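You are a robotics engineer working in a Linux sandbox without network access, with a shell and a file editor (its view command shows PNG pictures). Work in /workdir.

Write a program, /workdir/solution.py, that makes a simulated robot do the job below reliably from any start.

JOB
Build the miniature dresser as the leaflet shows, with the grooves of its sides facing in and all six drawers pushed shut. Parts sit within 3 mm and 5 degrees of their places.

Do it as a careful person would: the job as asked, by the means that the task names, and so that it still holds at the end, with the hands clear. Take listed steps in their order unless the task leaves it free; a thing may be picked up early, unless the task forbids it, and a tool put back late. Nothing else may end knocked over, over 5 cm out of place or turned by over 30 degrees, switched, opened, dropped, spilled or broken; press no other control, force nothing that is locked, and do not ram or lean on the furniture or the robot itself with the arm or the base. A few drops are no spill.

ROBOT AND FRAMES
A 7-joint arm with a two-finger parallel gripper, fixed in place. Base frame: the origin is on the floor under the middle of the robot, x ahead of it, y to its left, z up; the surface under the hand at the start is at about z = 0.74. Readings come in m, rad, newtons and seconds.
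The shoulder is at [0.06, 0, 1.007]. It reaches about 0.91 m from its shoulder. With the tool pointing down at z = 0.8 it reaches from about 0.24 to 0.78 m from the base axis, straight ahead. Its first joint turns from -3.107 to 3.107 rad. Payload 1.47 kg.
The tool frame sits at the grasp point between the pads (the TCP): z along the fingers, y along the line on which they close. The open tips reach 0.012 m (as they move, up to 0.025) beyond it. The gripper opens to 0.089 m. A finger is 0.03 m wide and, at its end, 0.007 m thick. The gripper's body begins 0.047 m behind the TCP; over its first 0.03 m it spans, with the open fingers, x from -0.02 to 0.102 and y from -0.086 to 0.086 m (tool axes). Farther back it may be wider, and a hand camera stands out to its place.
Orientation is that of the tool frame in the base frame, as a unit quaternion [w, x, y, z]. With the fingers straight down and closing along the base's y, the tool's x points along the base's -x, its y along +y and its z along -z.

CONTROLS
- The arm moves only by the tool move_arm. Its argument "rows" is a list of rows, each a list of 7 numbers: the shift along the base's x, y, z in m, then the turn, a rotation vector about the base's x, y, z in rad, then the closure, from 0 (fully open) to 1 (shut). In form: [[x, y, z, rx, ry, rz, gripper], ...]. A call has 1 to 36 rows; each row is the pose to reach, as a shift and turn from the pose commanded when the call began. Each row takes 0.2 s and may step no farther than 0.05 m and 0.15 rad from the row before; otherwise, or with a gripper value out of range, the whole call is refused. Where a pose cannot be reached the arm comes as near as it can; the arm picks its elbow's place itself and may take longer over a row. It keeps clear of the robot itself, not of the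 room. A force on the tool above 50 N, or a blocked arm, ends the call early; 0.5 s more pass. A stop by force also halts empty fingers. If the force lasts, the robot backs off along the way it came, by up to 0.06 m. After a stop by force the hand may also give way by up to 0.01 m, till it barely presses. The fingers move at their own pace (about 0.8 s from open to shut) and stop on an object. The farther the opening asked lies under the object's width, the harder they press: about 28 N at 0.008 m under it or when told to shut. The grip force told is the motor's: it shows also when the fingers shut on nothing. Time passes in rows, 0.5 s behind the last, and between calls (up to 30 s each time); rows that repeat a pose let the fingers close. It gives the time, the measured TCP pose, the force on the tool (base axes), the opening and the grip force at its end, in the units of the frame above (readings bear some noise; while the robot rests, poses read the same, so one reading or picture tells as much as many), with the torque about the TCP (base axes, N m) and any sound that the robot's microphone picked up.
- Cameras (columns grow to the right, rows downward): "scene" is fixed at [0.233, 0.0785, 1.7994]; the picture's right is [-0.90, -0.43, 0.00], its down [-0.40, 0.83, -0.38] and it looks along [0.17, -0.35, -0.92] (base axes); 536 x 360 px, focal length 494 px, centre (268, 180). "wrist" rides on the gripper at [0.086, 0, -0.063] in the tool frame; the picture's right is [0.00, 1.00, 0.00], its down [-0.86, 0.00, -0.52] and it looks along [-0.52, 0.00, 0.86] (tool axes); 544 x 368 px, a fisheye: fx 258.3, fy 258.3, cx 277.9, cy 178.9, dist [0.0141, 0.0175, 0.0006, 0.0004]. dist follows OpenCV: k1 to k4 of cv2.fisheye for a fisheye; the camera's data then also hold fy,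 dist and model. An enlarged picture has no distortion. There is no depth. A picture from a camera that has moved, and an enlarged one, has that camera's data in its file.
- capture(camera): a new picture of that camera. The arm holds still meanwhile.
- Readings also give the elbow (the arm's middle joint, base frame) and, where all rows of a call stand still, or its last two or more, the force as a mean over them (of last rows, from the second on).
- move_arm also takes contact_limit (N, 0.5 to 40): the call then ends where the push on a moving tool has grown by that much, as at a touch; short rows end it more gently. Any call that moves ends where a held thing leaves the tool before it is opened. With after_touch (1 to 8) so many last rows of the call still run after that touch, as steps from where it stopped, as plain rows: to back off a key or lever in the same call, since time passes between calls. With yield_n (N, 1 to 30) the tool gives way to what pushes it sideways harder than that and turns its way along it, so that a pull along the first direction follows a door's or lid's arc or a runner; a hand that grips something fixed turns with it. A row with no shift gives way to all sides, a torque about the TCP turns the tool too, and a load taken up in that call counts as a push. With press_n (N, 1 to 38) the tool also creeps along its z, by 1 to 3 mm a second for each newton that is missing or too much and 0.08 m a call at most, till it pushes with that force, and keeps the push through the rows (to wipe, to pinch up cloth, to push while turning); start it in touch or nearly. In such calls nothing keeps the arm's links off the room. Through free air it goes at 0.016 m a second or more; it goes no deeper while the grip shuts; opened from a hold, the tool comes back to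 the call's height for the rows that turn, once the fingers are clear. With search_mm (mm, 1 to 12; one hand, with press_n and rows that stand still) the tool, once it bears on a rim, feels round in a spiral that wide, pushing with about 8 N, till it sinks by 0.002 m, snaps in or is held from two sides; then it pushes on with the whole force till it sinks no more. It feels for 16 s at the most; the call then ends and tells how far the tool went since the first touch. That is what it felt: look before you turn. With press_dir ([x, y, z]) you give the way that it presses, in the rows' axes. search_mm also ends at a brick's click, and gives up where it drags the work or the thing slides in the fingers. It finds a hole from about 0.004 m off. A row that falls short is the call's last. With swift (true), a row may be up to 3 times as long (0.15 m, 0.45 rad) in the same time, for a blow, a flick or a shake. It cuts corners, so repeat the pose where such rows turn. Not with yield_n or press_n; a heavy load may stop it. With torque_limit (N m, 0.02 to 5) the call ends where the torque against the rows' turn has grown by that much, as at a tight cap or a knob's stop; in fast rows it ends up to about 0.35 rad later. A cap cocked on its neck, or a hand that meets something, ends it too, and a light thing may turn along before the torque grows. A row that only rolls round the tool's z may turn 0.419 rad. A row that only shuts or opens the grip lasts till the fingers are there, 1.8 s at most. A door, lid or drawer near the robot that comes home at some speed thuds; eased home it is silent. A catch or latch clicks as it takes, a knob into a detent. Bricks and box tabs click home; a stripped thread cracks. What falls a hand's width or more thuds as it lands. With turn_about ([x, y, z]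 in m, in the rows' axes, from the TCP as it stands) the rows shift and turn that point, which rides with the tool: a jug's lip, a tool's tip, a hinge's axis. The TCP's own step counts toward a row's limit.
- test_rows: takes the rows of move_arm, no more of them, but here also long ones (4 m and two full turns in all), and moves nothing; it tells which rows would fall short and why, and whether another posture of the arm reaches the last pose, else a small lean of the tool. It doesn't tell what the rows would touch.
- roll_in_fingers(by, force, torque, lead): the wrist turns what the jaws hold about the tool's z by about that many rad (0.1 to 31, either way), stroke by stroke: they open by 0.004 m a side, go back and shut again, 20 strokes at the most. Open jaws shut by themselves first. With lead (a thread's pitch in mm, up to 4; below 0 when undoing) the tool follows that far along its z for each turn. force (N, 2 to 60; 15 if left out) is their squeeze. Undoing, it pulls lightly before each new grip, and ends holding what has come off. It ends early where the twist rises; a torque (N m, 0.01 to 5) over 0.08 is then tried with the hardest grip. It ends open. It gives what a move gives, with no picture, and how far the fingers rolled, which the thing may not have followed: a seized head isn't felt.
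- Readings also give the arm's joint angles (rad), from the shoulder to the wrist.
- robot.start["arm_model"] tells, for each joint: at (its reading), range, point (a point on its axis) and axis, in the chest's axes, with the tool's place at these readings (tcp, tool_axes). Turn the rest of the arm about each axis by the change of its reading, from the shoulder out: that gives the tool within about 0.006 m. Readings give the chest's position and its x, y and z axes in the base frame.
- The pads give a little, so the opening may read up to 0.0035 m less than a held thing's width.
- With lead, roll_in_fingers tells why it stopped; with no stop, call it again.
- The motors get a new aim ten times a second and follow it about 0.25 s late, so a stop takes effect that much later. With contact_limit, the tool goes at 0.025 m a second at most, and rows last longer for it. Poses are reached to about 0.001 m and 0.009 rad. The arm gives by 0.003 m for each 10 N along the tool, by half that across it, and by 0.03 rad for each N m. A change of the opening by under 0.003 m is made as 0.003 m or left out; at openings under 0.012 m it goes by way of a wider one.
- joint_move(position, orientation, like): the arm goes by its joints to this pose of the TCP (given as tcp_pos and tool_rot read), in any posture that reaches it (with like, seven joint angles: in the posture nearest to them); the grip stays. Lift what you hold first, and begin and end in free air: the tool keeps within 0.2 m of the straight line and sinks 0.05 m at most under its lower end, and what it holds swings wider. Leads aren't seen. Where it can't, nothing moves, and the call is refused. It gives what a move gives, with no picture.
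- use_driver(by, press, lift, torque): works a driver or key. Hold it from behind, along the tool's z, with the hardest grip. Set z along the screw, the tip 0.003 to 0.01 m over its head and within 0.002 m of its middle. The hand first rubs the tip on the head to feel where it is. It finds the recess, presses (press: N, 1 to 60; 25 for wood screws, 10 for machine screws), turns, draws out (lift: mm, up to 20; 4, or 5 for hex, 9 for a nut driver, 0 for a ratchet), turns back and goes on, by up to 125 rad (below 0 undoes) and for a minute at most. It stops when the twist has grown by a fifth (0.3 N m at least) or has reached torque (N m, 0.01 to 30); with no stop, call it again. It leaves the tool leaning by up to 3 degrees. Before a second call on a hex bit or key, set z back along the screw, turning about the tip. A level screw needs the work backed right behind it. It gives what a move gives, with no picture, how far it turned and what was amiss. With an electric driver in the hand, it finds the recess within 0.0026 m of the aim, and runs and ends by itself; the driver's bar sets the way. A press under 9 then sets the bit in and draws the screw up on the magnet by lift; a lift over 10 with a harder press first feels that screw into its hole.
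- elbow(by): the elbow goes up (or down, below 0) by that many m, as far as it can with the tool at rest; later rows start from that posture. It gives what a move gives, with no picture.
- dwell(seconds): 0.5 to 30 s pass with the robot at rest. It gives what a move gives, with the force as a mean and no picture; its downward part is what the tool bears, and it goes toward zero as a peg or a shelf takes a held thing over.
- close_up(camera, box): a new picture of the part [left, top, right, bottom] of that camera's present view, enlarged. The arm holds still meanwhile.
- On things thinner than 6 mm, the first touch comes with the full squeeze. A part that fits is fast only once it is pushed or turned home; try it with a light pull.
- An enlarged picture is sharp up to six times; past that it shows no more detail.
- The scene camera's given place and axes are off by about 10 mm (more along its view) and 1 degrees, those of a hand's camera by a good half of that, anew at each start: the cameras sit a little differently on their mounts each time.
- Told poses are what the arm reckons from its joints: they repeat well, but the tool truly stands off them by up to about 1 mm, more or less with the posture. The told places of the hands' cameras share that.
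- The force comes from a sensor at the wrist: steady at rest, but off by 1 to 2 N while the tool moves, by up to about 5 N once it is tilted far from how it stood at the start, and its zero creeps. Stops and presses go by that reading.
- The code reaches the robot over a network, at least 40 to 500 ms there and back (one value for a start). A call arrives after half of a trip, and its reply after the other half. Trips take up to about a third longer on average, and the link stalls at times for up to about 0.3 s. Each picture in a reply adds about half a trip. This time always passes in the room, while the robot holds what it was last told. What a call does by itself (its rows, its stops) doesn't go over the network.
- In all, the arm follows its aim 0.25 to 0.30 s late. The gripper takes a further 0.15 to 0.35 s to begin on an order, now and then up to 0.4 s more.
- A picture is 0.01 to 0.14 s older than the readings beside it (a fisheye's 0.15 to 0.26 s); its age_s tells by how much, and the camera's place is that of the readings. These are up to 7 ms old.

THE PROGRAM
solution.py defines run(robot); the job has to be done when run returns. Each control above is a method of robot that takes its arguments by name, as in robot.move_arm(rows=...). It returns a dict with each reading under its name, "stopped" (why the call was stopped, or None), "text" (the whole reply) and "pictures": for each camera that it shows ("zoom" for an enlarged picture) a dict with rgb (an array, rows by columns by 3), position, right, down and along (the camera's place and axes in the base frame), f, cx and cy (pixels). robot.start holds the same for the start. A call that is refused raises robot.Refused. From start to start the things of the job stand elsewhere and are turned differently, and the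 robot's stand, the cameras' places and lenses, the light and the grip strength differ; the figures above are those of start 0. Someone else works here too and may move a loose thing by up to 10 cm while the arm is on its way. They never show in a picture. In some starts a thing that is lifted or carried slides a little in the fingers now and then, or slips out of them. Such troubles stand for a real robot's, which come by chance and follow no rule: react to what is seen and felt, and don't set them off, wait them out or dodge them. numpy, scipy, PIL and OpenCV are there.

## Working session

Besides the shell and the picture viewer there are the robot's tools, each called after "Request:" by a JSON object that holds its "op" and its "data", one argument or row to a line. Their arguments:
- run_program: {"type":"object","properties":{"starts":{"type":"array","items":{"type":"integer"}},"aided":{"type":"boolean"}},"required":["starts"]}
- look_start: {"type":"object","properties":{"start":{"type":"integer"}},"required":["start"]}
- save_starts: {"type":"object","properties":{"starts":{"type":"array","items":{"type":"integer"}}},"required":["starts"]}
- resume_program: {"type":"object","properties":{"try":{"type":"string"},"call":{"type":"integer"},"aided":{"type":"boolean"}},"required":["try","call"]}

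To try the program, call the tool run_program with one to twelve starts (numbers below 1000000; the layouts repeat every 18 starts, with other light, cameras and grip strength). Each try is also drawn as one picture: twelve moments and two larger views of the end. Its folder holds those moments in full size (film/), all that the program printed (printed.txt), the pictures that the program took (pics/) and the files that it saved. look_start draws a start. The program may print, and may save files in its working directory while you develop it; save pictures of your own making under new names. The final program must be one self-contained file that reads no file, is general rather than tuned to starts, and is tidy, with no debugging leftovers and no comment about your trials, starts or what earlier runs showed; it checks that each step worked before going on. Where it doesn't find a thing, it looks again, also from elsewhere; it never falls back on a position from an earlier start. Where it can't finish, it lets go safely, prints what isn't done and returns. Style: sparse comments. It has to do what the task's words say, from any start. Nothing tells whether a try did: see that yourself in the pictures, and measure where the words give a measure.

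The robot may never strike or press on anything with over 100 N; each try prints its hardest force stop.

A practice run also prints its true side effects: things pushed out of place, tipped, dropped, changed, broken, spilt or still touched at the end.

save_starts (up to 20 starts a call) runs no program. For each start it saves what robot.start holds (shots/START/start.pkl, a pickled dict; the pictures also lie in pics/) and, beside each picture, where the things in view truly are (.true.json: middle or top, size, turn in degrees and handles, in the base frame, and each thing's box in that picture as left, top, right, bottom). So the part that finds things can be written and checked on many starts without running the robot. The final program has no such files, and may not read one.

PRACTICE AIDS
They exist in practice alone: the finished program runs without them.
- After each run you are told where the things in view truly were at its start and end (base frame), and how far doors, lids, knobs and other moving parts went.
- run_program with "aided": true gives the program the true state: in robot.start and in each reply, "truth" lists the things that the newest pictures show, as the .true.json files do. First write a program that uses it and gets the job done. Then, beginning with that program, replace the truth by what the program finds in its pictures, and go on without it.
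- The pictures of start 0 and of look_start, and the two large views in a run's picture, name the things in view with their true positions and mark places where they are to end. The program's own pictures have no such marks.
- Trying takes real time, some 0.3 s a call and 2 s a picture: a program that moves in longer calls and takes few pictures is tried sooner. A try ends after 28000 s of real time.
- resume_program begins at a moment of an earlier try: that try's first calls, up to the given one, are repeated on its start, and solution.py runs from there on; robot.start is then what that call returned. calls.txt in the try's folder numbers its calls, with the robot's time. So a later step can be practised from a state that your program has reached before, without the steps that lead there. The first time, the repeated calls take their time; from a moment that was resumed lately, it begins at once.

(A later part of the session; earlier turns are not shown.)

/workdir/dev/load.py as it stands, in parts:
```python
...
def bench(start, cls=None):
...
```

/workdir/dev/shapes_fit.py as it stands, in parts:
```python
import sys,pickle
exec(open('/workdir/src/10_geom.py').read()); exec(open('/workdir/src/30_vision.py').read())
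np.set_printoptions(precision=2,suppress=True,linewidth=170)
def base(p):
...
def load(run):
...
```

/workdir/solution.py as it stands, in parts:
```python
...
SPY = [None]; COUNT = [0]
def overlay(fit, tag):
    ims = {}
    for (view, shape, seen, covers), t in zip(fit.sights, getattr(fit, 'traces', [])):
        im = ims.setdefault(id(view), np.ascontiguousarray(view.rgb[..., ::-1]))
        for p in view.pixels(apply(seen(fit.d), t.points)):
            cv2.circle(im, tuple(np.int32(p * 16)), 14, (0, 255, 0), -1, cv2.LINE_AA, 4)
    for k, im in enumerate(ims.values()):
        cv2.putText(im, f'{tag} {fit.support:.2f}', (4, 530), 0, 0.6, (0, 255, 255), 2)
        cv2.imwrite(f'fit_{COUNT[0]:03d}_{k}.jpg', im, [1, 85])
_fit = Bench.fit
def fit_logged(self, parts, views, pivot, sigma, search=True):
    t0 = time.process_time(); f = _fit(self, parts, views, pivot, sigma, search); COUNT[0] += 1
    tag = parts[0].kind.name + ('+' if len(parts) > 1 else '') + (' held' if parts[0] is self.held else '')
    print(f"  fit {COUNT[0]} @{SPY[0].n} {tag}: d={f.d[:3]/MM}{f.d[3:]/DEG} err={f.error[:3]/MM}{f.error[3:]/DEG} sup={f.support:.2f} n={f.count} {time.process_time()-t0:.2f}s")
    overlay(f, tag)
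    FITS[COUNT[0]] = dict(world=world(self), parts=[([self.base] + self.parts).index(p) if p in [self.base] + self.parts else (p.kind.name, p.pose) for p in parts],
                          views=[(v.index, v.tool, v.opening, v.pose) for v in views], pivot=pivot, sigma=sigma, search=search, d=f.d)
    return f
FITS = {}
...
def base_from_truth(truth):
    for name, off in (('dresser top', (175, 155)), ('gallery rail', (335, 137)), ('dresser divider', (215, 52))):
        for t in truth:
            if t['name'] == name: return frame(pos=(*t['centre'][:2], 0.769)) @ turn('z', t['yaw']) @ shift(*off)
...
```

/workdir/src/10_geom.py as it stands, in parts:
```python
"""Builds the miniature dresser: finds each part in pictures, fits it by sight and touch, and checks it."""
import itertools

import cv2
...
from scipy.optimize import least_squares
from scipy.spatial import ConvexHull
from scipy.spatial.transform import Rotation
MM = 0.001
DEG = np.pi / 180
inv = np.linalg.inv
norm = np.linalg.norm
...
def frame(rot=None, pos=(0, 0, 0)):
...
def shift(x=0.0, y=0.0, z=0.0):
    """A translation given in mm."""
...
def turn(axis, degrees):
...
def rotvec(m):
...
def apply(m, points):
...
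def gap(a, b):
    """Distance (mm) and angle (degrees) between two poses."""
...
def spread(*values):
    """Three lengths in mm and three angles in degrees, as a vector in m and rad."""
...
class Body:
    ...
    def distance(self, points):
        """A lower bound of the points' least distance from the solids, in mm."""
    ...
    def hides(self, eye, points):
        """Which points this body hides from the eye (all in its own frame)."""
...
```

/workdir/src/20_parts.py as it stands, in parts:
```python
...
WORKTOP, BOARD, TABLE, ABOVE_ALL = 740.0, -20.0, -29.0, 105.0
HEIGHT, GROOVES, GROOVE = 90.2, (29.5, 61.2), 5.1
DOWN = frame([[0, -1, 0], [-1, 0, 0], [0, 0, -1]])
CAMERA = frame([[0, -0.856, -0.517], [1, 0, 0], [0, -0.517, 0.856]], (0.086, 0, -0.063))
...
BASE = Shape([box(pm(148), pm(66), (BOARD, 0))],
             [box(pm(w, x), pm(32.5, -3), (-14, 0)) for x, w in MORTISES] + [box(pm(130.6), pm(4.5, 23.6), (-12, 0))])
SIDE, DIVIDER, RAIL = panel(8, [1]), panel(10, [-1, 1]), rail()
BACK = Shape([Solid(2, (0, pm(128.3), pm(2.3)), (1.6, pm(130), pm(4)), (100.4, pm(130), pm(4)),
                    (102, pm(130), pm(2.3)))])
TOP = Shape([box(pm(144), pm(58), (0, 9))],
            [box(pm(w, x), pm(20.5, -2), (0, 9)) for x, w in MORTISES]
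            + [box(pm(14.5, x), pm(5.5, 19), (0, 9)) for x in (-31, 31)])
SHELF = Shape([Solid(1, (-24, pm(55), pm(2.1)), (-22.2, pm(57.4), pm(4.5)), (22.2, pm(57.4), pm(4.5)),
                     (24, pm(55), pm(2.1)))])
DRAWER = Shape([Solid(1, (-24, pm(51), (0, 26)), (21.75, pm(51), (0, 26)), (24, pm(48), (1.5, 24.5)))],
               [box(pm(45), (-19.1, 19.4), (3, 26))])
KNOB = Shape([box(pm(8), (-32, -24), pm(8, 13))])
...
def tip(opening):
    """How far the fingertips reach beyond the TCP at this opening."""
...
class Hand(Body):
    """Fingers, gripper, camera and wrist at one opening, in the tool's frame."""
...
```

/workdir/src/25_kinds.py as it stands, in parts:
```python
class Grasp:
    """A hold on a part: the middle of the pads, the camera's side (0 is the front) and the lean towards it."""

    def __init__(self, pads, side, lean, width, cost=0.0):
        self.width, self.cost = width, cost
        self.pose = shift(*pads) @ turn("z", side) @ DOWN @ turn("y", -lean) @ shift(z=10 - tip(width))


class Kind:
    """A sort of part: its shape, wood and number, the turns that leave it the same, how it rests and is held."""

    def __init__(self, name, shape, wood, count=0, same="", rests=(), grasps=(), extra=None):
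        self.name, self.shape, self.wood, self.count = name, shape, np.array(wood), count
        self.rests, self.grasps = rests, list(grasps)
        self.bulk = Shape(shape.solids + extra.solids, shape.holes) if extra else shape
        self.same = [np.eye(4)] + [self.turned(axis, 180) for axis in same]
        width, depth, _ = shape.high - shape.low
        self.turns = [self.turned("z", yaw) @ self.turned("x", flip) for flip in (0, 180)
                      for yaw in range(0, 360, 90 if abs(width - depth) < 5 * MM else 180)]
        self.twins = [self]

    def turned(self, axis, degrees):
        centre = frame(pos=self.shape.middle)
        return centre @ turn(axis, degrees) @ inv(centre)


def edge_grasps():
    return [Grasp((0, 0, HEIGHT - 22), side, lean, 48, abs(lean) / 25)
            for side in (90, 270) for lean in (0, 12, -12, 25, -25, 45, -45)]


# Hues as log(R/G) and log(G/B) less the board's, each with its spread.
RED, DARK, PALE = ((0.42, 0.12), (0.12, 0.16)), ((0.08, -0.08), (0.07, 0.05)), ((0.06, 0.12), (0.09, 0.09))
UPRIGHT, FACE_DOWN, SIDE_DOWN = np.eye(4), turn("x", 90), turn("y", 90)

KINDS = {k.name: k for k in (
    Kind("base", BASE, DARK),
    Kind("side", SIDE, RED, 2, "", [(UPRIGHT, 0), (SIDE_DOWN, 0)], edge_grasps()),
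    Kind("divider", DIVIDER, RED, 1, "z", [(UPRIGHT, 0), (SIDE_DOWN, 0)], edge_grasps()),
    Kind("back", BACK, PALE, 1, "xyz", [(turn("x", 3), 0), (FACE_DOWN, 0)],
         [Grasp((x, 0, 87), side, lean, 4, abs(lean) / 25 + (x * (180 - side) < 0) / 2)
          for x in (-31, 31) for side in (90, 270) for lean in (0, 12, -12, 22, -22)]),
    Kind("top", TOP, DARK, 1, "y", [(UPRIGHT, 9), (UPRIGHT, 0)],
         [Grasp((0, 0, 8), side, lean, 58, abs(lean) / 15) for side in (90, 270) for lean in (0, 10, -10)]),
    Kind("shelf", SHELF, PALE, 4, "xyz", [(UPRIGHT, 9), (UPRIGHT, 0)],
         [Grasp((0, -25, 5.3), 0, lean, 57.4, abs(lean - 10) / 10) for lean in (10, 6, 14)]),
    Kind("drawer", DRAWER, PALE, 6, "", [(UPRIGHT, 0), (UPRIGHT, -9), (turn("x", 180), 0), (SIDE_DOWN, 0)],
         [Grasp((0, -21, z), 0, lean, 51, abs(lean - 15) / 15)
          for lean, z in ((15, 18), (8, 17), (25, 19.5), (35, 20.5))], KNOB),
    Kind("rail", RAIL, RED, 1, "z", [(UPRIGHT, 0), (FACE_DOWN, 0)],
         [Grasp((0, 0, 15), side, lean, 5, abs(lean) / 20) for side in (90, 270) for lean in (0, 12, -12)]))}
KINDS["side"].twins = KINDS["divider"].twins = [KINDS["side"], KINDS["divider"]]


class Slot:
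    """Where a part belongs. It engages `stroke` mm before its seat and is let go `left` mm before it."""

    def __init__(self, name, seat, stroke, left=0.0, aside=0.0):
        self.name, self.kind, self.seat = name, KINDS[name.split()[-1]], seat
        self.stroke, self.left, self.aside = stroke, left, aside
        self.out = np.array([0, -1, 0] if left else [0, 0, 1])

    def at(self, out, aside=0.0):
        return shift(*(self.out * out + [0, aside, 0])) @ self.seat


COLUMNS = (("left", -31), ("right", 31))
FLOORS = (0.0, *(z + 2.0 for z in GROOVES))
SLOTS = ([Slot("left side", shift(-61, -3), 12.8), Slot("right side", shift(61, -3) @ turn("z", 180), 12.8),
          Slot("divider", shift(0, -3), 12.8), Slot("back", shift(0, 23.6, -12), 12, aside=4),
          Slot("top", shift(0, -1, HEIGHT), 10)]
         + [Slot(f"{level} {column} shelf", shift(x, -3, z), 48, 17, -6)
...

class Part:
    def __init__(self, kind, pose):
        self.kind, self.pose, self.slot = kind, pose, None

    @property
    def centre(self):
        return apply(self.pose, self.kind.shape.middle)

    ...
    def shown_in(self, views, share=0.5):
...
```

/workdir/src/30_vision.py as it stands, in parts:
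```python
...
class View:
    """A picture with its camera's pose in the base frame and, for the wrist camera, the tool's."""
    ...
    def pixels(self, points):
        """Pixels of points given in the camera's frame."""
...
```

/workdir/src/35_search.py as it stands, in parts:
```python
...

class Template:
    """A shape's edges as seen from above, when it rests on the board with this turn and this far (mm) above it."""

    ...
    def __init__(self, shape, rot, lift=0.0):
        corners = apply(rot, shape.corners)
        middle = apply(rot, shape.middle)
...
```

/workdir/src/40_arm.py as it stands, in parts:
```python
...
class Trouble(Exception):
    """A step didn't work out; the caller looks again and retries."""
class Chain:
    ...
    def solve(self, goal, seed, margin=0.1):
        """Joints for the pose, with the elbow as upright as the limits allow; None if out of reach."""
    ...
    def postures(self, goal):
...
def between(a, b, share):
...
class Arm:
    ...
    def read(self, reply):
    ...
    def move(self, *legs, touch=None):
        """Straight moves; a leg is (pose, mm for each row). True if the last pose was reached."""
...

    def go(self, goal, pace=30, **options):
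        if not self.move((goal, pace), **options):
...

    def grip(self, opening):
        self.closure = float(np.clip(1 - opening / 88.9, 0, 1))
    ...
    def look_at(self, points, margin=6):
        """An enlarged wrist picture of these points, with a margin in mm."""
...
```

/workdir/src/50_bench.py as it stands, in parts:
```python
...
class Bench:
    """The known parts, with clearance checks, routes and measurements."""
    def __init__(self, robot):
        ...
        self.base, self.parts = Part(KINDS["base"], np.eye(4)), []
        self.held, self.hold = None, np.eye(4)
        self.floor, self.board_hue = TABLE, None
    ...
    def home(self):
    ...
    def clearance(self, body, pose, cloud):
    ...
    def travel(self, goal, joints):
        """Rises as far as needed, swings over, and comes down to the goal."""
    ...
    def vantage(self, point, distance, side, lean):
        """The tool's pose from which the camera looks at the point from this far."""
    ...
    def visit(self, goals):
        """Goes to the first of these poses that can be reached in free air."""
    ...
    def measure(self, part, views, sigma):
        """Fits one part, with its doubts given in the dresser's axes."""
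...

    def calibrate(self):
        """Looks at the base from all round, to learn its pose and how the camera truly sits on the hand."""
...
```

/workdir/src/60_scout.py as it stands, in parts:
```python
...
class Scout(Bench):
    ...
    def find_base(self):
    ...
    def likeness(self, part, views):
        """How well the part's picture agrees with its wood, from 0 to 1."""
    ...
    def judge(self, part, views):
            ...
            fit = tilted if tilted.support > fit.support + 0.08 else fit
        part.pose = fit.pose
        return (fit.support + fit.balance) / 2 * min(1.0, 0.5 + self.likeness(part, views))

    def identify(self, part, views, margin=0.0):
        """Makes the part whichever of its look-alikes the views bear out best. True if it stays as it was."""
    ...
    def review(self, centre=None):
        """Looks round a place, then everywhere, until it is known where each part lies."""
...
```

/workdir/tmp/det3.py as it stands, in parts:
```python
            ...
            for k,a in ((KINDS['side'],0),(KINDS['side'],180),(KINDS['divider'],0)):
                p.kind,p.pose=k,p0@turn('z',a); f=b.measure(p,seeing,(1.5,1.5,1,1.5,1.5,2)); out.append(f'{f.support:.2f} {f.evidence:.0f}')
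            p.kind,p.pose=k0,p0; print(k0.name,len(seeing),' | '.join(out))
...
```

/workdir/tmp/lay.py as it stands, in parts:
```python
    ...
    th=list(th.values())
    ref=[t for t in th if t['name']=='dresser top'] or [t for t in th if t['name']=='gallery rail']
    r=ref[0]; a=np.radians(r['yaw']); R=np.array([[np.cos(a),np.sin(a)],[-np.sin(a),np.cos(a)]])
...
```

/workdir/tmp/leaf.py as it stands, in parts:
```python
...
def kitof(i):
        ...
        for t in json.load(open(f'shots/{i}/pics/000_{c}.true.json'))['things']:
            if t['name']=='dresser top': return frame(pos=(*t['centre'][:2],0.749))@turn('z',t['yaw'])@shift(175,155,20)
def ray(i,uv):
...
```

```bash
cd /workdir && python3 - <<'EOF'
s=open('src/25_kinds.py').read()
a=s.index("class Grasp:"); b=s.index("class Kind:")
s=s[:a]+'''class Grasp:
    """A hold on a part: the tool's pose in the part's frame, and the width between the pads."""

    def __init__(self, pose, width, cost=0.0):
        self.pose, self.width, self.cost = pose, width, cost


def pinch(pads, side, lean, width, cost):
    """A grasp from the middle of the pads, the camera's side (0 is the front) and the lean towards it."""
    return Grasp(shift(*pads) @ turn("z", side) @ DOWN @ turn("y", -lean) @ shift(z=10 - tip(width)), width, cost)


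def handles(shape):
    """Grasps all round a small part, for moving it to a better place."""
    size, found = (shape.high - shape.low) / MM, []
    for side, lean in itertools.product((0, 90, 180, 270), (0, 20, -20, 45, -45, 135, -135)):
        width, depth = size[:2] if side % 180 == 0 else size[1::-1]
        corner = [0, -np.sign(lean) * (depth / 2 - 9) * (abs(lean) > 20), np.sign(90 - abs(lean)) * (size[2] / 2 - 6)]
        if width < 70:
            found.append(pinch(shape.middle / MM + apply(turn("z", side), corner), side, lean, width, abs(lean) / 45))
    return found


'''+s[b:]
s=s.replace("def __init__(self, name, shape, wood, count=0, same=\"\", rests=(), grasps=(), extra=None):","def __init__(self, name, shape, wood, count=0, same=\"\", rests=(), grasps=(), extra=None):")
a=s.index("def edge_grasps"); b=s.index("class Part:")
s=s[:a]+'''# Hues as log(R/G) and log(G/B) less the board's, each with its spread.
RED, DARK, PALE = ((0.42, 0.12), (0.12, 0.16)), ((0.08, -0.08), (0.07, 0.05)), ((0.07, 0.14), (0.1, 0.11))
UPRIGHT, BACK_DOWN, SIDE_DOWN = np.eye(4), turn("x", -90), turn("y", 90)
BY_EDGES = [pinch((0, 0, HEIGHT - below), side, lean, 48, abs(lean) / 25) for side in (90, 270)
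            for lean, below in ((0, 22), (12, 22), (-12, 22), (25, 22), (-25, 22), (45, 12), (-45, 12))]

KINDS = {k.name: k for k in (
    Kind("base", BASE, DARK),
    Kind("side", SIDE, RED, 2, "", [(UPRIGHT, 0), (SIDE_DOWN, 0)], BY_EDGES),
    Kind("divider", DIVIDER, RED, 1, "z", [(UPRIGHT, 0), (SIDE_DOWN, 0)], BY_EDGES),
    Kind("back", BACK, PALE, 1, "xyz", [(turn("x", 3), 0), (BACK_DOWN, 0)],
         [pinch((x, 0, 87), side, lean, 4, abs(lean) / 25 + (x * (180 - side) < 0) / 2)
          for x in (-31, 31) for side in (90, 270) for lean in (0, 12, -12, 22, -22)]),
    Kind("top", TOP, DARK, 1, "y", [(UPRIGHT, 9), (UPRIGHT, 0)],
         [pinch((0, 0, 8), side, lean, 58, abs(lean) / 15) for side in (90, 270) for lean in (0, 10, -10)]),
    Kind("shelf", SHELF, PALE, 4, "xyz", [(UPRIGHT, 9), (UPRIGHT, 0)],
         [pinch((0, -25, 5.3), 0, lean, 57.4, abs(lean - 10) / 10) for lean in (10, 6, 14, 0)]),
    Kind("drawer", DRAWER, PALE, 6, "", [(UPRIGHT, 0), (UPRIGHT, -9), (BACK_DOWN, 0), (turn("x", 180), 0)],
         [pinch((0, -21, z), 0, lean, 51, abs(lean - 15) / 15)
          for lean, z in ((15, 18), (8, 17), (25, 19.5), (35, 20.5))], KNOB),
    Kind("rail", RAIL, RED, 1, "z", [(UPRIGHT, 0), (BACK_DOWN, 0)],
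         [pinch((0, 0, 15), side, lean, 5, abs(lean) / 20) for side in (90, 270) for lean in (0, 12, -12)]))}
KINDS["side"].twins = KINDS["divider"].twins = [KINDS["side"], KINDS["divider"]]
HANDLES = {KINDS[name]: handles(KINDS[name].shape) for name in ("top", "shelf", "drawer")}


class Slot:
    """Where a part belongs. It engages `stroke` mm before its seat and is let go at one of the `stops`."""

    def __init__(self, name, seat, stroke, stops=(0,), aside=0.0):
        self.name, self.kind, self.seat = name, KINDS[name.split()[-1]], seat
        self.stroke, self.stops, self.slides = stroke, stops, stops[0] > 0
        self.out = np.array([0, -1, 0] if self.slides else [0, 0, 1])
        self.approach = shift(y=aside) @ self.at(stroke + 15)

    def at(self, out):
        return shift(*(self.out * out)) @ self.seat


COLUMNS = (("left", -31), ("right", 31))
FLOORS = (0.0, *(z + 2.0 for z in GROOVES))
SLOTS = ([Slot("left side", shift(-61, -3), 12.8), Slot("right side", shift(61, -3) @ turn("z", 180), 12.8),
          Slot("divider", shift(0, -3), 12.8), Slot("back", shift(0, 23.6, -12), 12, aside=4),
          Slot("top", shift(0, -1, HEIGHT), 10)]
         + [Slot(f"{tier} {column} shelf", shift(x, -3, z), 48, (17, 23, 28))
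            for tier, z in zip(("lower", "upper"), GROOVES) for column, x in COLUMNS]
         + [Slot(f"{tier} {column} drawer", shift(x, -3, z + 0.4), 48, (23, 29))
            for tier, z in zip(("bottom", "middle", "upper"), FLOORS) for column, x in COLUMNS]
         + [Slot("rail", shift(0, 18, HEIGHT + 9), 8)])


'''+s[b:]
s=s.replace("        self.kind, self.pose, self.slot = kind, pose, None\n","        self.kind, self.pose, self.slot, self.moves = kind, pose, None, 0\n")
open('src/25_kinds.py','w').write(s)

s=open('src/40_arm.py').read()
a=s.index("    def go(self"); b=s.index("    def grip(")
s=s[:a]+'''    def go(self, goal, pace=30):
        """A straight move through free air, made good once if the arm ends beside its aim."""
        for _ in range(2):
            if not self.move((goal, pace)):
                raise Trouble(f"the arm didn't get there ({self.stopped or 'out of reach'})")
            length, angle = gap(self.aim, self.pose)
            if length < 1.3 and angle < 0.7:
                return
            self.aim = self.pose

'''+s[b:]
open('src/40_arm.py','w').write(s)
s=open('src/50_bench.py').read()
s=s.replace("self.held, self.hold = None, np.eye(4)","self.held, self.hold, self.holders = None, np.eye(4), []")
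open('src/50_bench.py','w').write(s)
EOF
cat > src/65_plan.py <<'EOF'
# ---------------------------------------------------------------- choosing how to take and bring a part

class Pick:
    """A way to take a part: its pose (of those that look alike), the grasp, and the room at each finger."""

    def __init__(self, part, pose, grasp, room, cost):
        self.part, self.pose, self.grasp, self.room, self.cost = part, pose, grasp, room, cost
        self.tool, self.joints = pose @ grasp.pose, None


Way = collections.namedtuple("Way", "joints cost stop")


def tight(clearance):
    return max(0.0, 5 - clearance) ** 2 / 8


class Planner(Scout):
    def strain(self, poses):
        """A posture that carries the tool through these poses, with its cost; None if there is none."""
        best = None
        for first in self.arm.chain.postures(poses[0]):
            path = [first] + [self.arm.chain.solve(pose, first) for pose in poses[1:]]
            if all(q is not None and np.abs(q - first).max() < 1.2 for q in path):
                cost = max(abs(q[2]) + 2 * max(0, 0.9 - q[3]) + 2 * max(0, q[3] - 2.7) + 2 * max(0, abs(q[6]) - 2.7)
                           for q in path)
                if best is None or cost < best.cost:
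                    best = Way(first, cost, 0)
        return best

    def way_in(self, slot, part, grasp, need=0.5):
        """How to fit a part that is held like this; None if it can't be done."""
        cloud, first = self.cloud(part), self.home @ slot.approach @ grasp.pose
        shut, wide = Hand.at(grasp.width), Hand.at(grasp.width + 8)
        for stop in slot.stops:
            last = self.home @ slot.at(stop) @ grasp.pose
            coming = [between(first, last, s) for s in (0, 0.5, 1)]
            leaving = coming if slot.slides else [last @ shift(z=-back) for back in (0, 15, 35)]
            clear = min(self.clearance(hand, pose, cloud) for hand, poses in ((shut, coming), (wide, leaving))
                        for pose in poses)
            way = self.strain([first, last, shift(z=25) @ first]) if clear > need else None
            if way:
                return Way(way.joints, way.cost + tight(clear) + 0.1 * (stop - slot.stops[0]), stop)
        return None

    def way_down(self, part, pose, grasp):
        """How to set down a part that is held like this; None if it can't be done."""
        cloud, tool = self.cloud(part), pose @ grasp.pose
        clear = min(self.clearance(Hand.at(grasp.width + more), tool @ shift(z=-back), cloud)
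                    for more, back in ((0, 0), (8, 0), (8, 25)))
        return self.strain([shift(z=25) @ tool, tool, tool @ shift(z=-STANDOFF)]) if clear > 0.8 else None

    def raised(self, part, pose, grasp):
        """The grasp, moved up until the fingers clear what the part lies on; None if too little is left to hold."""
        rise = 1.7 - self.clearance(Hand.at(grasp.width), pose @ grasp.pose, np.zeros((0, 3)))
        if rise <= 0:
            return grasp
        moved = inv(pose) @ shift(z=rise) @ pose @ grasp.pose
        x, y, z = apply(inv(moved), part.kind.shape.points).T / MM
        held = (np.abs(x) < 14) & (y > grasp.width / 2 - 1.5) & (np.abs(z - tip(grasp.width) + 10) < 9)
        return Grasp(moved, grasp.width, grasp.cost + rise / 10) if held.sum() >= 5 else None

    def picks(self, part, grasps):
        """The ways to take this part with a clear hand, whether in reach or not."""
        cloud, others = self.cloud(), self.cloud(part)
        for same, grasp in itertools.product(part.kind.same, grasps):
            pose = part.pose @ same
            grasp = (pose @ grasp.pose)[2, 2] < -0.6 and self.raised(part, pose, grasp)
            if not grasp:
                continue
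            tool = pose @ grasp.pose
            clear, room = max((min(self.clearance(Hand.at(grasp.width + 2 * room), tool @ shift(z=-back), cloud)
                                   for back in (0, 25)), room) for room in (9, 7, 5, 3.5))
            clear = min(clear, self.clearance(Hand.at(grasp.width), tool, others))
            if clear > 1.5 and self.clearance(Hand.at(grasp.width + 4), tool, cloud) > 1:
                eye = (tool @ shift(z=-STANDOFF) @ CAMERA)[:3, 3]
                yield Pick(part, pose, grasp, room, grasp.cost + tight(clear) + 2 * self.hidden(part, eye))

    def hidden(self, part, eye):
        points = apply(part.pose, part.kind.shape.skin[::7])
        hidden = np.zeros(len(points), bool)
        for other in [self.base] + self.parts:
            if other is not part and norm(other.centre - part.centre) < 0.2:
                back = inv(other.pose)
                hidden |= other.kind.shape.hides(apply(back, eye), apply(back, points))
        return hidden.mean()

    def choose(self, picks, onward):
        """The cheapest pick in reach for which there is a way onward."""
        best = None
        for pick in sorted(picks, key=lambda p: p.cost):
            if best and pick.cost >= best.cost:
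                break
            way = self.strain([pick.tool @ shift(z=-STANDOFF), pick.tool, shift(z=25) @ pick.tool])
            then = way and onward(pick)
            if then:
                pick.joints, pick.cost = way.joints, pick.cost + way.cost + then.cost
                best = pick if best is None or pick.cost < best.cost else best
        return best

    def blockers(self, slot):
        """The loose parts that lie where a part would come in."""
        return [p for p in self.loose if any(
            slot.kind.bulk.distance(apply(inv(self.home @ pose) @ p.pose, p.kind.bulk.skin)) < 5
            for pose in (slot.approach, slot.at(slot.stroke)))]

    def plan(self, slot, parts):
        blockers = self.blockers(slot)
        picks = [pick for part in parts if all(b is part for b in blockers) for pick in self.picks(part, slot.kind.grasps)]
        return self.choose(picks, lambda pick: self.way_in(slot, pick.part, pick.grasp))

    def free_places(self, part):
        """Spots on the open board, the handiest first."""
        taken = apply(inv(self.home), np.vstack([self.cloud(part)] + self.holders))[:, :2] / MM
        spots = np.array([(x, y) for x in range(-360, 391, 15) for y in range(-185, 61, 15) if abs(x) > 135 or y < -165])
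        room = cKDTree(taken).query(spots)[0] - part.kind.bulk.radius / MM
        points = apply(self.home, np.c_[spots, 0 * room] * MM)
        cost = (8 * np.abs(norm(points[:, :2] - self.arm.chain.shoulder[:2], axis=1) - 0.48) + (45 - room).clip(0) / 20
                + norm(points - part.centre, axis=1))
        found = []
        for k in np.argsort(cost):
            if room[k] > 14 and len(found) < 6 and all(norm(spots[k] - other) > 50 for other in found):
                found.append(spots[k])
        return found

    def plan_move(self, slot, part):
        """A pick and a new resting pose from which the part is easier to fit, or is out of the way."""
        picks, was = list(self.picks(part, HANDLES[part.kind])), part.pose
        upness = max((was @ same)[2, 2] for same in part.kind.same)
        rests = [rot for rot, lift in part.kind.rests if lift == 0 and rot[2, 2] > min(0.9, upness + 0.5)]
        for rot, spot in itertools.product(rests, self.free_places(part) if picks else ()):
            goals = []
            for yaw in range(0, 360, 30):
                part.pose = self.home @ shift(*spot) @ turn("z", yaw) @ resting(part.kind.shape, rot)
                if part.kind is not slot.kind or rot[2, 2] < 0.9:
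                    goals.append((gap(was, part.pose)[1], part.pose))
                elif later := self.choose(self.picks(part, slot.kind.grasps), lambda pick: Way(None, 0, 0)):
                    goals.append((later.cost, part.pose))
            part.pose = was
            for _, goal in sorted(goals, key=lambda g: g[0]):
                if pick := self.choose(map(copy.copy, picks), lambda p: self.way_down(part, goal, p.grasp)):
                    return pick, goal
        return None


EOF
cat > src/70_job.py <<'EOF'
# ---------------------------------------------------------------- the job

class Builder(Planner):
    def __init__(self, robot):
        super().__init__(robot)
        self.pick, self.place = None, self.home

    # ------------------------------------------------------------ taking and setting down

    def sight(self, part):
        """Measures a loose part from close by. False if it lies otherwise than was thought."""
        view, was = self.arm.look_at(part.corners, 11), part.pose
        fit = self.measure(part, [view], (3, 3, 1.5, 2, 2, 3))
        if fit.support < 0.52 or self.likeness(Part(part.kind, fit.pose), [view], part) < 0.25:
            raise Trouble(f"the {part.kind.name} isn't where it was")
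        part.pose = fit.pose
        if part.kind.name in ("side", "drawer") and not self.identify(part, [view], 6):
            return False
        part.pose = fit.pose
        return np.abs(part.corners - apply(was, part.kind.bulk.corners)).max() < 6 * MM

    def take(self, pick):
        """Picks a part up. False if it has to be planned anew."""
        arm, part, width = self.arm, pick.part, pick.grasp.width
        self.pick, part.pose = pick, pick.pose
        self.travel(pick.tool @ shift(z=-STANDOFF), pick.joints)
        arm.grip(width + 2 * pick.room)
        if not self.sight(part):
            return False
        pick.pose, pick.tool = part.pose, part.pose @ pick.grasp.pose
        if arm.move((pick.tool @ shift(z=-45), 10), (pick.tool, 5), touch=6):
            arm.grip(max(0.0, width - 9))
            if abs(arm.opening - width) < 2.2:
                self.held, self.hold = part, inv(arm.pose) @ part.pose
                arm.go(shift(z=25) @ arm.aim, 5)
                self.check_hold()
                return True
            arm.grip(width + 2 * pick.room)
        arm.go(pick.tool @ shift(z=-STANDOFF), 8)
        raise Trouble(f"the fingers didn't get hold of the {part.kind.name}")

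    def gripping(self):
        return abs(self.arm.opening - self.pick.grasp.width) < 2.6

    def check_hold(self, margin=10):
        """Measures how the held part sits in the fingers, and gives the picture."""
        part = self.held
        view = self.arm.look_at(apply(self.arm.pose @ self.hold, part.kind.shape.corners), margin)
        part.pose = view.tool @ self.hold
        fit = self.fit([part], [view], view.tool @ shift(z=12), (2, 0.4, 2, 0.6, 3, 1))
        if fit.support < 0.62 and self.gripping():
            slid = self.fit([part], [view], view.tool @ shift(z=12), (7, 0.5, 7, 1, 10, 1.5))
            fit = slid if slid.support > fit.support + 0.05 else fit
        if fit.support < 0.45 or not self.gripping():
            raise Trouble(f"the {part.kind.name} isn't seen in the fingers")
        part.pose = fit.motion @ part.pose
        self.hold = inv(view.tool) @ part.pose
        return view

    def let_go(self, back=STANDOFF):
        part, self.held = self.held, None
        part.pose = self.arm.pose @ self.hold
        self.arm.grip(self.pick.grasp.width + 8)
        if back:
            self.arm.go(self.arm.aim @ shift(z=-back), 8)

    def set_down(self, pose):
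        tool = pose @ inv(self.hold)
        way = self.strain([shift(z=25) @ tool, tool])
        if not way:
            raise Trouble("the place is out of reach")
        self.travel(shift(z=25) @ tool, way.joints)
        self.arm.move((shift(z=5) @ tool, 4), (shift(z=-1.5) @ tool, 1), touch=4)
        self.let_go()

    def make_room(self, slot):
        """Moves a part to a free place, to take it better or to get it out of the way."""
        wanted = [p for p in self.loose if p.kind is slot.kind]
        centres = [p.centre for p in wanted] + [(self.home @ slot.approach)[:3, 3]]
        blockers = self.blockers(slot)

        def rank(part):
            return 0.05 * part.moves - (part in blockers) + min(norm(part.centre - c) for c in centres)

        for part in sorted((p for p in self.loose if p.kind in HANDLES and rank(p) < 0.2), key=rank):
            if found := self.plan_move(slot, part):
                if self.take(found[0]):
                    part.moves += 1
                    self.set_down(found[1])
                return
        raise Trouble(f"no {slot.kind.name} can be brought to its place")

    # ------------------------------------------------------------ fitting

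    def locate(self, view, slot):
        """The dresser's pose as this view has it, which cancels the errors of the arm and the camera."""
        parts = [p for p in self.built if p.slot is not slot]
        fit = self.fit(parts, [view], self.home @ slot.at(slot.stroke / 2), (0.8, 0.8, 0.5, 0.1, 0.1, 0.2))
        return fit.motion @ self.home if fit.support > 0.45 else self.home

    def tool_for(self, pose):
        return self.place @ pose @ inv(self.hold)

    def line_up(self, slot):
        for _ in range(4):
            self.place = self.locate(self.check_hold(14), slot)
            goal = self.tool_for(slot.at(slot.stroke + 2.5))
            length, angle = gap(self.arm.pose, goal)
            self.arm.move((goal, 3), touch=6)
            if length < 2.5 and angle < 1.2:
                return

    def push_in(self, slot, stop):
        """Lines the held part up and feeds it in, backing out for another try where it catches."""
        arm, nudge = self.arm, np.zeros(3)
        for _ in range(4):
            self.line_up(slot)
            legs = ((slot.stroke - 5, 1), (stop + 2, 2.5), (stop if slot.slides else -1.5, 1))
            arm.move(*((self.tool_for(shift(*nudge) @ slot.at(out)), pace) for out, pace in legs), touch=7)
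            push = arm.force @ self.home[:3, :3]
            self.check_hold()
            out = slot.out @ (inv(self.place) @ self.held.pose - slot.seat)[:3, 3] / MM
            if out < stop + (5 if slot.slides else 1.2):
                return out
            nudge = np.clip(nudge + 0.12 * (push - slot.out * (push @ slot.out)), -1, 1)
            arm.go(shift(*(self.home[:3, :3] @ slot.out * (slot.stroke + 5 - out))) @ arm.aim, 2.5)
        raise Trouble(f"the {slot.name} doesn't go in")

    def shut(self, slot, out, beyond):
        """Pushes a shelf or drawer home with the fingertips."""
        arm, opening = self.arm, 22
        height, lean = (11, 15) if slot.kind.name == "drawer" else (-4, 10)

        def pusher(out):
            return self.place @ slot.at(out) @ shift(0, -24, height) @ DOWN @ turn("y", -lean) @ shift(15, 0, -tip(opening))

        arm.grip(opening)
        arm.go(pusher(out + 4), 5)
        arm.move((pusher(min(out, 3)), 2.5), (pusher(-beyond), 1), touch=9)
        arm.go(shift(*(self.home[:3, :3] @ [0, -28, 30])) @ arm.aim, 10)
        arm.grip(72)

    def examine(self, part):
        """How a fitted part stands against the rest of the dresser: its offset (mm) and its angle (degrees)."""
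        slot = part.slot
        sigma = (0.6, 3, 0.5, 0.6, 0.6, 1) if slot.slides else (1.5, 1.5, 1.5, 1.5, 1.5, 1)
        for lean in (None, 12):
            part.pose = self.home @ slot.seat
            if lean and not self.visit(self.vantage(part.centre, 230, side, lean) for side in (0, 30, -30, 60, -60)):
                break
            view = self.arm.look_at(part.corners, 14)
            place = self.locate(view, slot)
            part.pose = place @ slot.seat
            fit = self.measure(part, [view], sigma)
            pose = inv(place) @ fit.pose
            part.pose = self.home @ (pose if gap(pose, slot.seat)[1] > 0.8 else slot.seat)
            if fit.support > 0.5:
                middle = part.kind.shape.middle
                return (apply(pose, middle) - apply(slot.seat, middle)) / MM, gap(pose, slot.seat)[1]
        self.parts.remove(part)
        raise Trouble(f"the {slot.name} isn't seen in its place")

    def install(self, slot):
        part = self.held
        way = self.way_in(slot, part, Grasp(inv(self.hold), self.pick.grasp.width), -1)
        if not way:
            raise Trouble(f"the {slot.name} can't be fitted as it is held")
        self.place = self.home
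        self.travel(self.tool_for(slot.approach), way.joints)
        out, beyond = self.push_in(slot, way.stop), 0.5
        part.slot = slot
        self.let_go(0 if slot.slides else STANDOFF)
        if slot.slides:
            self.arm.go(shift(*(self.home[:3, :3] @ [0, -27, 0])) @ self.arm.aim, 8)
        for _ in range(3):
            if slot.slides:
                self.shut(slot, out, beyond)
            offset, angle = self.examine(part)
            out = offset @ slot.out
            if not slot.slides or out < 1.3:
                break
            beyond += min(out, 1.5)
        if norm(offset) > 3 or angle > 5:
            part.slot = None
            raise Trouble(f"the {slot.name} doesn't sit in its place")

    # ------------------------------------------------------------ the steps

    def filled(self, slot):
        return any(p.slot is slot for p in self.parts)

    def step(self, slot):
        if not self.held:
            pick = self.plan(slot, [p for p in self.loose if p.kind is slot.kind])
            if not pick:
                return self.make_room(slot)
            if not self.take(pick):
                return None
        return self.install(slot)

    def recover(self):
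        """Puts back what is still held, and looks again where things may have changed."""
        if self.held and self.gripping():
            self.set_down(self.pick.pose)
        elif self.held:
            self.held.pose = self.arm.pose @ self.hold
            self.parts.remove(self.held)
            self.held = None
        pick, self.pick = self.pick, None
        self.review(pick and pick.part.centre)

    def build(self):
        self.find_base()
        self.calibrate()
        self.review()
        self.holders = [p.corners for p in self.parts if p.kind.name != "drawer"]
        self.assemble()

    def assemble(self):
        for slot in SLOTS:
            troubled = False
            for _ in range(10):
                if self.filled(slot):
                    break
                try:
                    if troubled:
                        self.recover()
                    troubled = False
                    self.step(slot)
                except Trouble as trouble:
                    print(f"{slot.name}: {trouble}")
                    troubled = True
            if not self.filled(slot):
                raise Trouble(f"the {slot.name} couldn't be fitted")
            self.pick = None


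EOF
python3 - <<'EOF'
s=open('src/10_geom.py').read()
s=s.replace("import itertools\n","import collections\nimport copy\nimport itertools\n").replace("import ConvexHull","import ConvexHull, cKDTree")
open('src/10_geom.py','w').write(s)
s=open('src/20_parts.py').read()
s=s.replace("HEIGHT, GROOVES, GROOVE =","STANDOFF = 60.0\nHEIGHT, GROOVES, GROOVE =")
open('src/20_parts.py','w').write(s)
s=open('src/35_search.py').read()
s=s.replace('''class Template:''','''def resting(shape, rot, lift=0.0):
    """The pose of a shape that rests with this turn on the board, or this far (mm) above it."""
    x, y, _ = apply(rot, shape.middle)
    return frame(pos=(-x, -y, (BOARD + lift) * MM - apply(rot, shape.corners)[:, 2].min())) @ rot


class Template:''')
a=s.index("        corners = apply(rot, shape.corners)"); b=s.index("        eyes = ")
s=s[:a]+"        self.rest = resting(shape, rot, lift)\n"+s[b:]
s=s.replace('''"""A shape's edges as seen from above, when it rests on the board with this turn and this far (mm) above it."""''','''"""A resting shape's edges as seen from above, in three groups by their direction."""''')
open('src/35_search.py','w').write(s)
s=open('src/70_job.py').read()
s=s.replace("""        if fit.support < 0.52 or self.likeness(Part(part.kind, fit.pose), [view], part) < 0.25:
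            raise Trouble(f"the {part.kind.name} isn't where it was")
        part.pose = fit.pose
""","""        part.pose = fit.pose
        if fit.support < 0.52 or self.likeness(part, [view]) < 0.25:
            raise Trouble(f"the {part.kind.name} isn't where it was")
""")
open('src/70_job.py','w').write(s)
EOF
cat > dev/wrap.py <<'EOF'


# ---- development only
import time, pickle, os, traceback, builtins
np.set_printoptions(precision=2, suppress=True, linewidth=250)
RESUME = None; LOG = []; SPY = [None]; COUNT = [0]; FITS = {}; MARKS = {}; SAVE = [True]
def log(*a):
    if SPY[0] is None: return
    with open('log.txt', 'a') as f: builtins.print(*a, file=f)
def print(*a):
    builtins.print(f'@{SPY[0].n}' if SPY[0] else '', *a); log('!!', *a)
class Spy:
    def __init__(self, robot):
        self.r, self.start, self.Refused, self.n, self.truth = robot, robot.start, robot.Refused, 0, robot.start.get('truth')
        self.pics, self.clock = 0, 0
    def __getattr__(self, name):
        f = getattr(self.r, name)
        def call(**k):
            r = f(**k); self.n += 1; self.clock = r.get('clock', self.clock)
            if r.get('truth') is not None and r.get('pictures'): self.truth = r['truth']
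            if r.get('pictures'):
                self.pics += 1
                for p in r['pictures'].values(): p['index'] = self.pics
            if 'tcp_pos' in r and (name != 'dwell' or r['stopped']):
                log(f"  [{self.n}] {name} rows={len(k.get('rows', []))} lim={k.get('contact_limit')} t={r['clock']:.1f} p={np.array(r['tcp_pos'])*1000} F={np.array(r['wrist_force'])} w={r['gripper_width']*1000:.1f} q={np.array(r['joint angles'])} {('STOP ' + r['stopped']) if r['stopped'] else ''}")
            if 'tcp_pos' in r:
                extra = [l for l in r['text'].splitlines() if l.split(':')[0] not in r]
                if extra: log('       TEXT', extra)
            return r
        return call
def overlay(fit, tag):
    ims = {}
    for (view, shape, seen, covers), t in zip(fit.sights, getattr(fit, 'traces', [])):
        im = ims.setdefault(id(view), np.ascontiguousarray(view.rgb[..., ::-1]))
        for p in view.pixels(apply(seen(fit.d), t.points)):
            cv2.circle(im, tuple(np.int32(p * 16)), 14, (0, 255, 0), -1, cv2.LINE_AA, 4)
    for k, im in enumerate(ims.values()):
        cv2.putText(im, f'{tag} {fit.support:.2f}', (4, 530), 0, 0.6, (0, 255, 255), 2)
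        cv2.imwrite(f'fit_{COUNT[0]:03d}_{k}.jpg', im, [1, 80])
_fit = Bench.fit
def fit_logged(self, parts, views, pivot, sigma, search=True):
    f = _fit(self, parts, views, pivot, sigma, search)
    if not SAVE[0] or SPY[0] is None: return f
    COUNT[0] += 1
    tag = parts[0].kind.name + ('+' if len(parts) > 1 else '') + (' held' if parts[0] is self.held else '')
    log(f"  fit {COUNT[0]} @{SPY[0].n} {tag}: d={f.d[:3]/MM}{f.d[3:6]/DEG} err={f.error[:3]/MM}{f.error[3:6]/DEG} sup={f.support:.2f} bal={f.balance:.2f} ev={f.evidence:.0f} n={f.count}")
    overlay(f, tag)
    FITS[COUNT[0]] = dict(world=world(self), parts=[([self.base] + self.parts).index(p) if p in [self.base] + self.parts else (p.kind.name, p.pose) for p in parts],
                          views=[(v.index, v.tool, v.opening, v.pose) for v in views], pivot=pivot, sigma=sigma, search=search, d=f.d)
    return f
Bench.fit = fit_logged
def world(b):
    return dict(home=b.home, mount=b.arm.mount, hold=b.hold, held=b.parts.index(b.held) if b.held in b.parts else None, hue=b.board_hue, holders=b.holders,
                parts=[(p.kind.name, p.pose, SLOTS.index(p.slot) if p.slot else None) for p in b.parts], closure=b.arm.closure, aim=b.arm.aim)
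def restore(b, w):
    b.base.pose, b.arm.mount, b.hold, b.parts, b.board_hue, b.holders = w['home'], w['mount'], w['hold'], [], w['hue'], w['holders']
    for name, pose, slot in w['parts']:
        b.parts.append(Part(KINDS[name], pose)); b.parts[-1].slot = None if slot is None else SLOTS[slot]
    b.held = None if w['held'] is None else b.parts[w['held']]
    b.arm.closure, b.arm.aim = w['closure'], w['aim']
_vi = View.__init__
def view_init(self, picture, *a, **k):
    _vi(self, picture, *a, **k); self.index = picture.get('index', 0)
View.__init__ = view_init
def brief(b, p):
    m = inv(b.home) @ p.pose; return f'{p.kind.name}{np.round(apply(m, p.kind.shape.middle) / MM)}{np.round(rotvec(m) / DEG)}'
def traced(cls, name, before=None, after=None, quiet=False):
    f = getattr(cls, name)
    def g(self, *a, **k):
        if SPY[0] is None: return f(self, *a, **k)
        if before: before(self, *a, **k)
        old = SAVE[0]; SAVE[0] = old and not quiet
        try: r = f(self, *a, **k)
        finally: SAVE[0] = old
        if after: after(self, r, *a, **k)
        return r
    setattr(cls, name, g)
def dump(): pickle.dump(dict(fits=FITS, marks=MARKS, reviews=REVIEWS), open('log.pkl', 'wb'))
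REVIEWS = []
def mark(b, slot):
    MARKS[SPY[0].n] = world(b); log(f'== {slot.name} mark {SPY[0].n} t={SPY[0].clock:.0f}')
traced(Builder, 'step', before=mark)
traced(Builder, 'take', before=lambda b, p: log('  take', brief(b, p.part), f'cost {p.cost:.2f} room {p.room} g', np.round(p.grasp.pose[:3, 3] / MM), np.round(p.grasp.pose[:3, 2], 2), p.joints))
traced(Builder, 'make_room', before=lambda b, s: print('make room', s.name))
traced(Builder, 'set_down', before=lambda b, p: log('  set down', (inv(b.home) @ p)[:3, 3] / MM))
traced(Builder, 'push_in', after=lambda b, r, s, stop: log(f'  pushed in: out {r:.2f} stop {stop}'))
traced(Builder, 'examine', after=lambda b, r, p: log(f'  EXAMINED {p.slot.name}', r[0], f'{r[1]:.1f}'))
traced(Scout, 'judge', quiet=True, after=lambda b, r, p, v: r > 0.38 and log(f'    judge {brief(b, p)} {r:.2f} views {len(p.shown_in(v))} like {b.likeness(p, v):.2f}'))
traced(Scout, 'identify', quiet=True, after=lambda b, r, p, v, *a: log(f'    identify {brief(b, p)} same={r}'))
traced(Scout, 'search', before=lambda b, v, a: REVIEWS.append(dict(world=world(b), area=a)),
       after=lambda b, r, v, a: (REVIEWS[-1].update(views=[(x.index, x.tool, x.opening, x.pose) for x in v], after=world(b)), log('  FOUND', len(b.parts), *(brief(b, p) for p in b.loose))))
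traced(Bench, 'calibrate', after=lambda b, f: log('  calib', f.d[6:9] / MM, f.d[9:12] / DEG, f'{f.support:.2f}', b.home[:3, 3] / MM, rotvec(b.home) / DEG))
traced(Arm, 'repose', before=lambda a, j: np.abs(j - a.joints).max() > 0.3 and log('   planned', j))
traced(Arm, 'move', after=lambda a, r, *l, **k: r and (gap(a.aim, a.pose)[0] > 1.3 or gap(a.aim, a.pose)[1] > 0.7) and log('   OFF', (a.pose - a.aim)[:3, 3] / MM, gap(a.aim, a.pose)[1]))
def true_pose(t):
    name = t['name'].split()[-1]; P = frame(pos=t['centre']) @ turn('z', t['yaw'])
    if name == 'back': P = P @ turn('x', 3)
    return Part(KINDS[name], P @ frame(pos=-KINDS[name].bulk.middle))
def from_truth(b, truth):
    for t in truth:
        p = true_pose(t)
        if all(norm(p.centre - q.centre) > 0.02 for q in b.parts): b.parts.append(p)
def base_from_truth(truth):
    for name, off in (('dresser top', (175, 155)), ('gallery rail', (335, 137)), ('dresser divider', (215, 52))):
        for t in truth:
            if t['name'] == name: return frame(pos=(*t['centre'][:2], 0.769)) @ turn('z', t['yaw']) @ shift(*off)
def main(b):
    if RESUME: b.assemble()
    else: b.build()
def run(robot):
    spy = SPY[0] = Spy(robot)
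    if RESUME: spy.start = {**spy.start, **spy.dwell(seconds=0.5)}; spy.start['pictures'] = spy.capture(camera='wrist')['pictures']
    b = Builder(spy)
    try:
        if RESUME: restore(b, pickle.loads(RESUME))
        main(b)
    except Exception: print(traceback.format_exc()[-700:])
    print('filled', sum(map(b.filled, SLOTS)), 't', spy.clock); dump()
EOF
cat > dev/plan_test.py <<'EOF'
import sys; sys.path.insert(0,'/workdir/dev')
from load import *
for i in map(int,sys.argv[1:]):
    truth=sum((json.load(open(f'/workdir/shots/{i}/pics/000_{c}.true.json'))['things'] for c in ('scene','wrist')),[])
    b=bench(i); b.base.pose=base_from_truth(truth); from_truth(b,truth); out=[]; t=time.time()
    b.holders=[p.corners for p in b.parts if p.kind.name!='drawer']
    for slot in SLOTS:
        ps=[p for p in b.loose if p.kind is slot.kind]
        if not ps: continue
        pick=b.plan(slot,ps)
        for k in range(3):
            if pick: break
            def take(p): b.pk=p; return True
            def down(pose): out.append('MOVE '+brief(b,b.pk.part)); b.pk.part.pose=pose; out.append('-> '+brief(b,b.pk.part))
            b.take,b.set_down=take,down
            try: b.make_room(slot)
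            except Trouble as e: out.append(str(e)); break
            pick=b.plan(slot,ps)
        part=pick.part if pick else ps[0]
        out.append(f'{slot.kind.name[:2]}{pick.cost:.1f}' if pick else 'NONE')
        part.slot=slot; part.pose=b.home@slot.seat
    print(i,len(b.parts),*out,f'{time.time()-t:.0f}s')
EOF
./mk.sh dev/wrap.py; python3 dev/plan_test.py $(seq 0 17)
```

```text
1595 solution.py
 0 16 si0.0 si0.0 di0.0 ba0.0 to0.8 sh2.1 sh4.2 sh1.4 sh2.8 dr1.0 dr1.8 dr0.7 dr1.9 dr1.1 dr2.2 ra0.2 11s
 1 16 si0.0 si0.0 di0.0 ba0.5 to0.8 sh1.9 sh2.2 sh1.2 sh1.4 dr0.8 dr1.1 dr0.6 dr0.8 dr0.8 dr1.1 ra0.2 9s
 2 16 si0.0 si0.0 di0.0 ba0.0 to0.8 sh1.9 sh2.1 sh1.3 sh1.3 dr0.7 dr0.8 dr0.8 dr1.3 MOVE drawer[138.  53.  -7.][  0.   0. -61.] -> drawer[165.  55.  -7.][ 0.  0. 30.] dr0.6 MOVE drawer[367. 110.  -9.][  0.   0. -76.] -> drawer[330.  55.  -7.][  0.   0. 150.] dr0.8 ra0.2 10s
 3 16 si0.0 si0.5 di0.0 ba1.1 to0.8 sh1.9 sh1.9 sh1.0 sh1.0 dr0.7 dr0.7 dr0.6 dr0.7 dr1.9 dr2.6 ra0.2 8s
 4 16 si0.0 si0.0 di0.0 ba0.0 to0.8 sh2.2 sh2.6 sh1.3 sh1.9 dr0.9 dr1.4 dr1.6 dr2.1 MOVE drawer[256.  80.  -7.][  0.   0. 167.] -> drawer[225.  55.  -7.][  0.   0. 120.] dr0.9 MOVE drawer[ 135. -234.  -10.][ 0.  0. 55.] -> drawer[225.  55.  -7.][  0.   0. 120.] dr1.3 ra0.2 9s
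 5 16 si0.0 si0.0 di0.0 ba0.6 to0.8 sh1.9 sh2.2 sh1.2 sh1.4 dr0.8 dr1.1 dr0.6 dr0.9 dr1.3 dr1.0 ra0.2 10s
 6 16 si0.0 si0.0 di0.0 ba0.0 to0.8 sh2.1 sh2.4 sh1.5 sh2.2 dr1.0 dr1.3 dr0.7 dr1.1 dr0.8 MOVE drawer[142.  48.  -7.][  -0.   -0. -121.] -> drawer[165. -50.  -7.][  0.   0. 180.] dr1.1 ra0.2 11s
 7 16 si0.0 si0.0 di0.0 ba0.0 to0.9 sh2.4 sh3.0 sh1.5 sh2.2 dr1.2 dr1.9 dr1.2 dr1.8 dr1.7 dr2.3 ra0.2 10s
 8 16 si0.0 si0.0 di0.0 ba1.3 to0.8 sh2.2 sh2.5 sh1.4 sh1.7 dr1.1 dr1.3 dr0.8 MOVE drawer[417.  59.  -7.][ 0.  0. 88.] -> drawer[ -15. -170.   -7.][  -0.   -0. -120.] dr1.1 MOVE drawer[123. -70.  -7.][  -0.   -0. -161.] -> drawer[ -15. -170.   -7.][  -0.   -0. -120.] dr0.9 no drawer can be brought to its place NONE ra0.2 26s
 9 16 si0.0 si0.0 di0.0 ba0.6 to0.8 sh1.9 sh2.2 sh1.2 sh1.4 dr0.8 dr1.1 dr0.6 dr0.8 dr1.0 no drawer can be brought to its place NONE ra0.2 11s
 10 16 si0.0 si0.0 di0.0 ba0.0 to0.8 sh2.1 sh2.4 sh1.4 sh2.1 dr0.9 dr1.2 dr0.6 dr1.9 MOVE drawer[130.  36.  -7.][  0.   0. -32.] -> drawer[165. -50.  -7.][  0.   0. -30.] dr0.7 MOVE drawer[396. 104. -10.][  0.   0. 175.] -> drawer[210. -50.  -7.][  0.   0. 180.] dr1.0 ra0.2 15s
 11 16 si0.0 si0.0 di0.0 ba0.6 to0.8 sh1.9 sh2.2 sh1.2 sh1.4 dr0.8 dr1.1 dr0.6 dr0.9 dr1.4 MOVE drawer[283.  55.  -7.][  0.   0. 166.] -> drawer[210. -50.  -7.][  0.   0. 180.] dr0.8 ra0.2 11s
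 12 16 si0.0 si0.0 di0.0 ba0.0 to0.8 sh1.9 sh2.1 sh1.1 sh1.4 dr0.7 dr0.9 dr0.5 dr0.6 dr0.6 MOVE drawer[328. 102.  -8.][  -0.   -0. -147.] -> drawer[210. -50.  -7.][  0.   0. 180.] dr0.7 ra0.2 12s
 13 16 si0.0 si0.0 di0.0 ba0.0 to0.9 sh2.4 sh3.0 sh1.5 sh2.2 dr1.2 dr1.9 dr1.1 dr1.7 dr2.1 MOVE drawer[237.  15.  -7.][  0.   0. 173.] -> drawer[225.  40.  -7.][  0.   0. 120.] dr1.7 ra0.2 12s
 14 16 si0.0 si0.0 di0.0 ba0.0 to0.8 sh2.1 sh2.4 sh1.4 sh1.8 dr1.0 dr1.3 dr0.7 dr1.7 dr1.6 MOVE drawer[177.  30.  -7.][  -0.   -0. -168.] -> drawer[165. -50.  -7.][  0.   0. 180.] dr1.1 ra0.2 13s
 15 16 si0.0 si0.0 di0.0 ba0.4 to0.8 sh2.4 sh2.8 sh1.6 sh2.1 dr1.3 dr2.3 MOVE drawer[168.  50.  -7.][  -0.   -0. -174.] -> drawer[ -15. -170.   -7.][  0.   0. -30.] dr1.0 MOVE drawer[123. -62.  -7.][  0.   0. -88.] -> drawer[  15. -170.   -7.][  0.   0. -30.] dr1.5 MOVE drawer[346.  87.  -7.][ -0.  -0. -99.] -> drawer[  15. -170.   -7.][  0.   0. -30.] dr1.1 MOVE drawer[392. -20.  -7.][ 0.  0. 81.] -> drawer[  15. -170.   -7.][  0.   0. -30.] dr1.7 ra0.2 18s
 16 16 si0.0 si0.0 di0.0 ba0.0 to0.9 sh2.4 sh3.0 sh1.5 sh2.2 dr1.2 dr1.9 dr1.1 dr1.7 dr1.2 dr1.7 ra0.2 12s
 17 16 si0.0 si0.0 di0.0 ba0.0 to0.8 sh1.9 sh2.1 sh1.1 sh1.4 dr0.7 dr1.0 dr0.6 dr0.9 MOVE drawer[120.  72.  -7.][  0.   0. -12.] -> drawer[210. -50.  -7.][  0.   0. 180.] dr0.6 MOVE drawer[381.  72.  -7.][  -0.   -0. -135.] -> drawer[225. -50.  -7.][  0.   0. 180.] dr0.7 ra0.2 14s
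```

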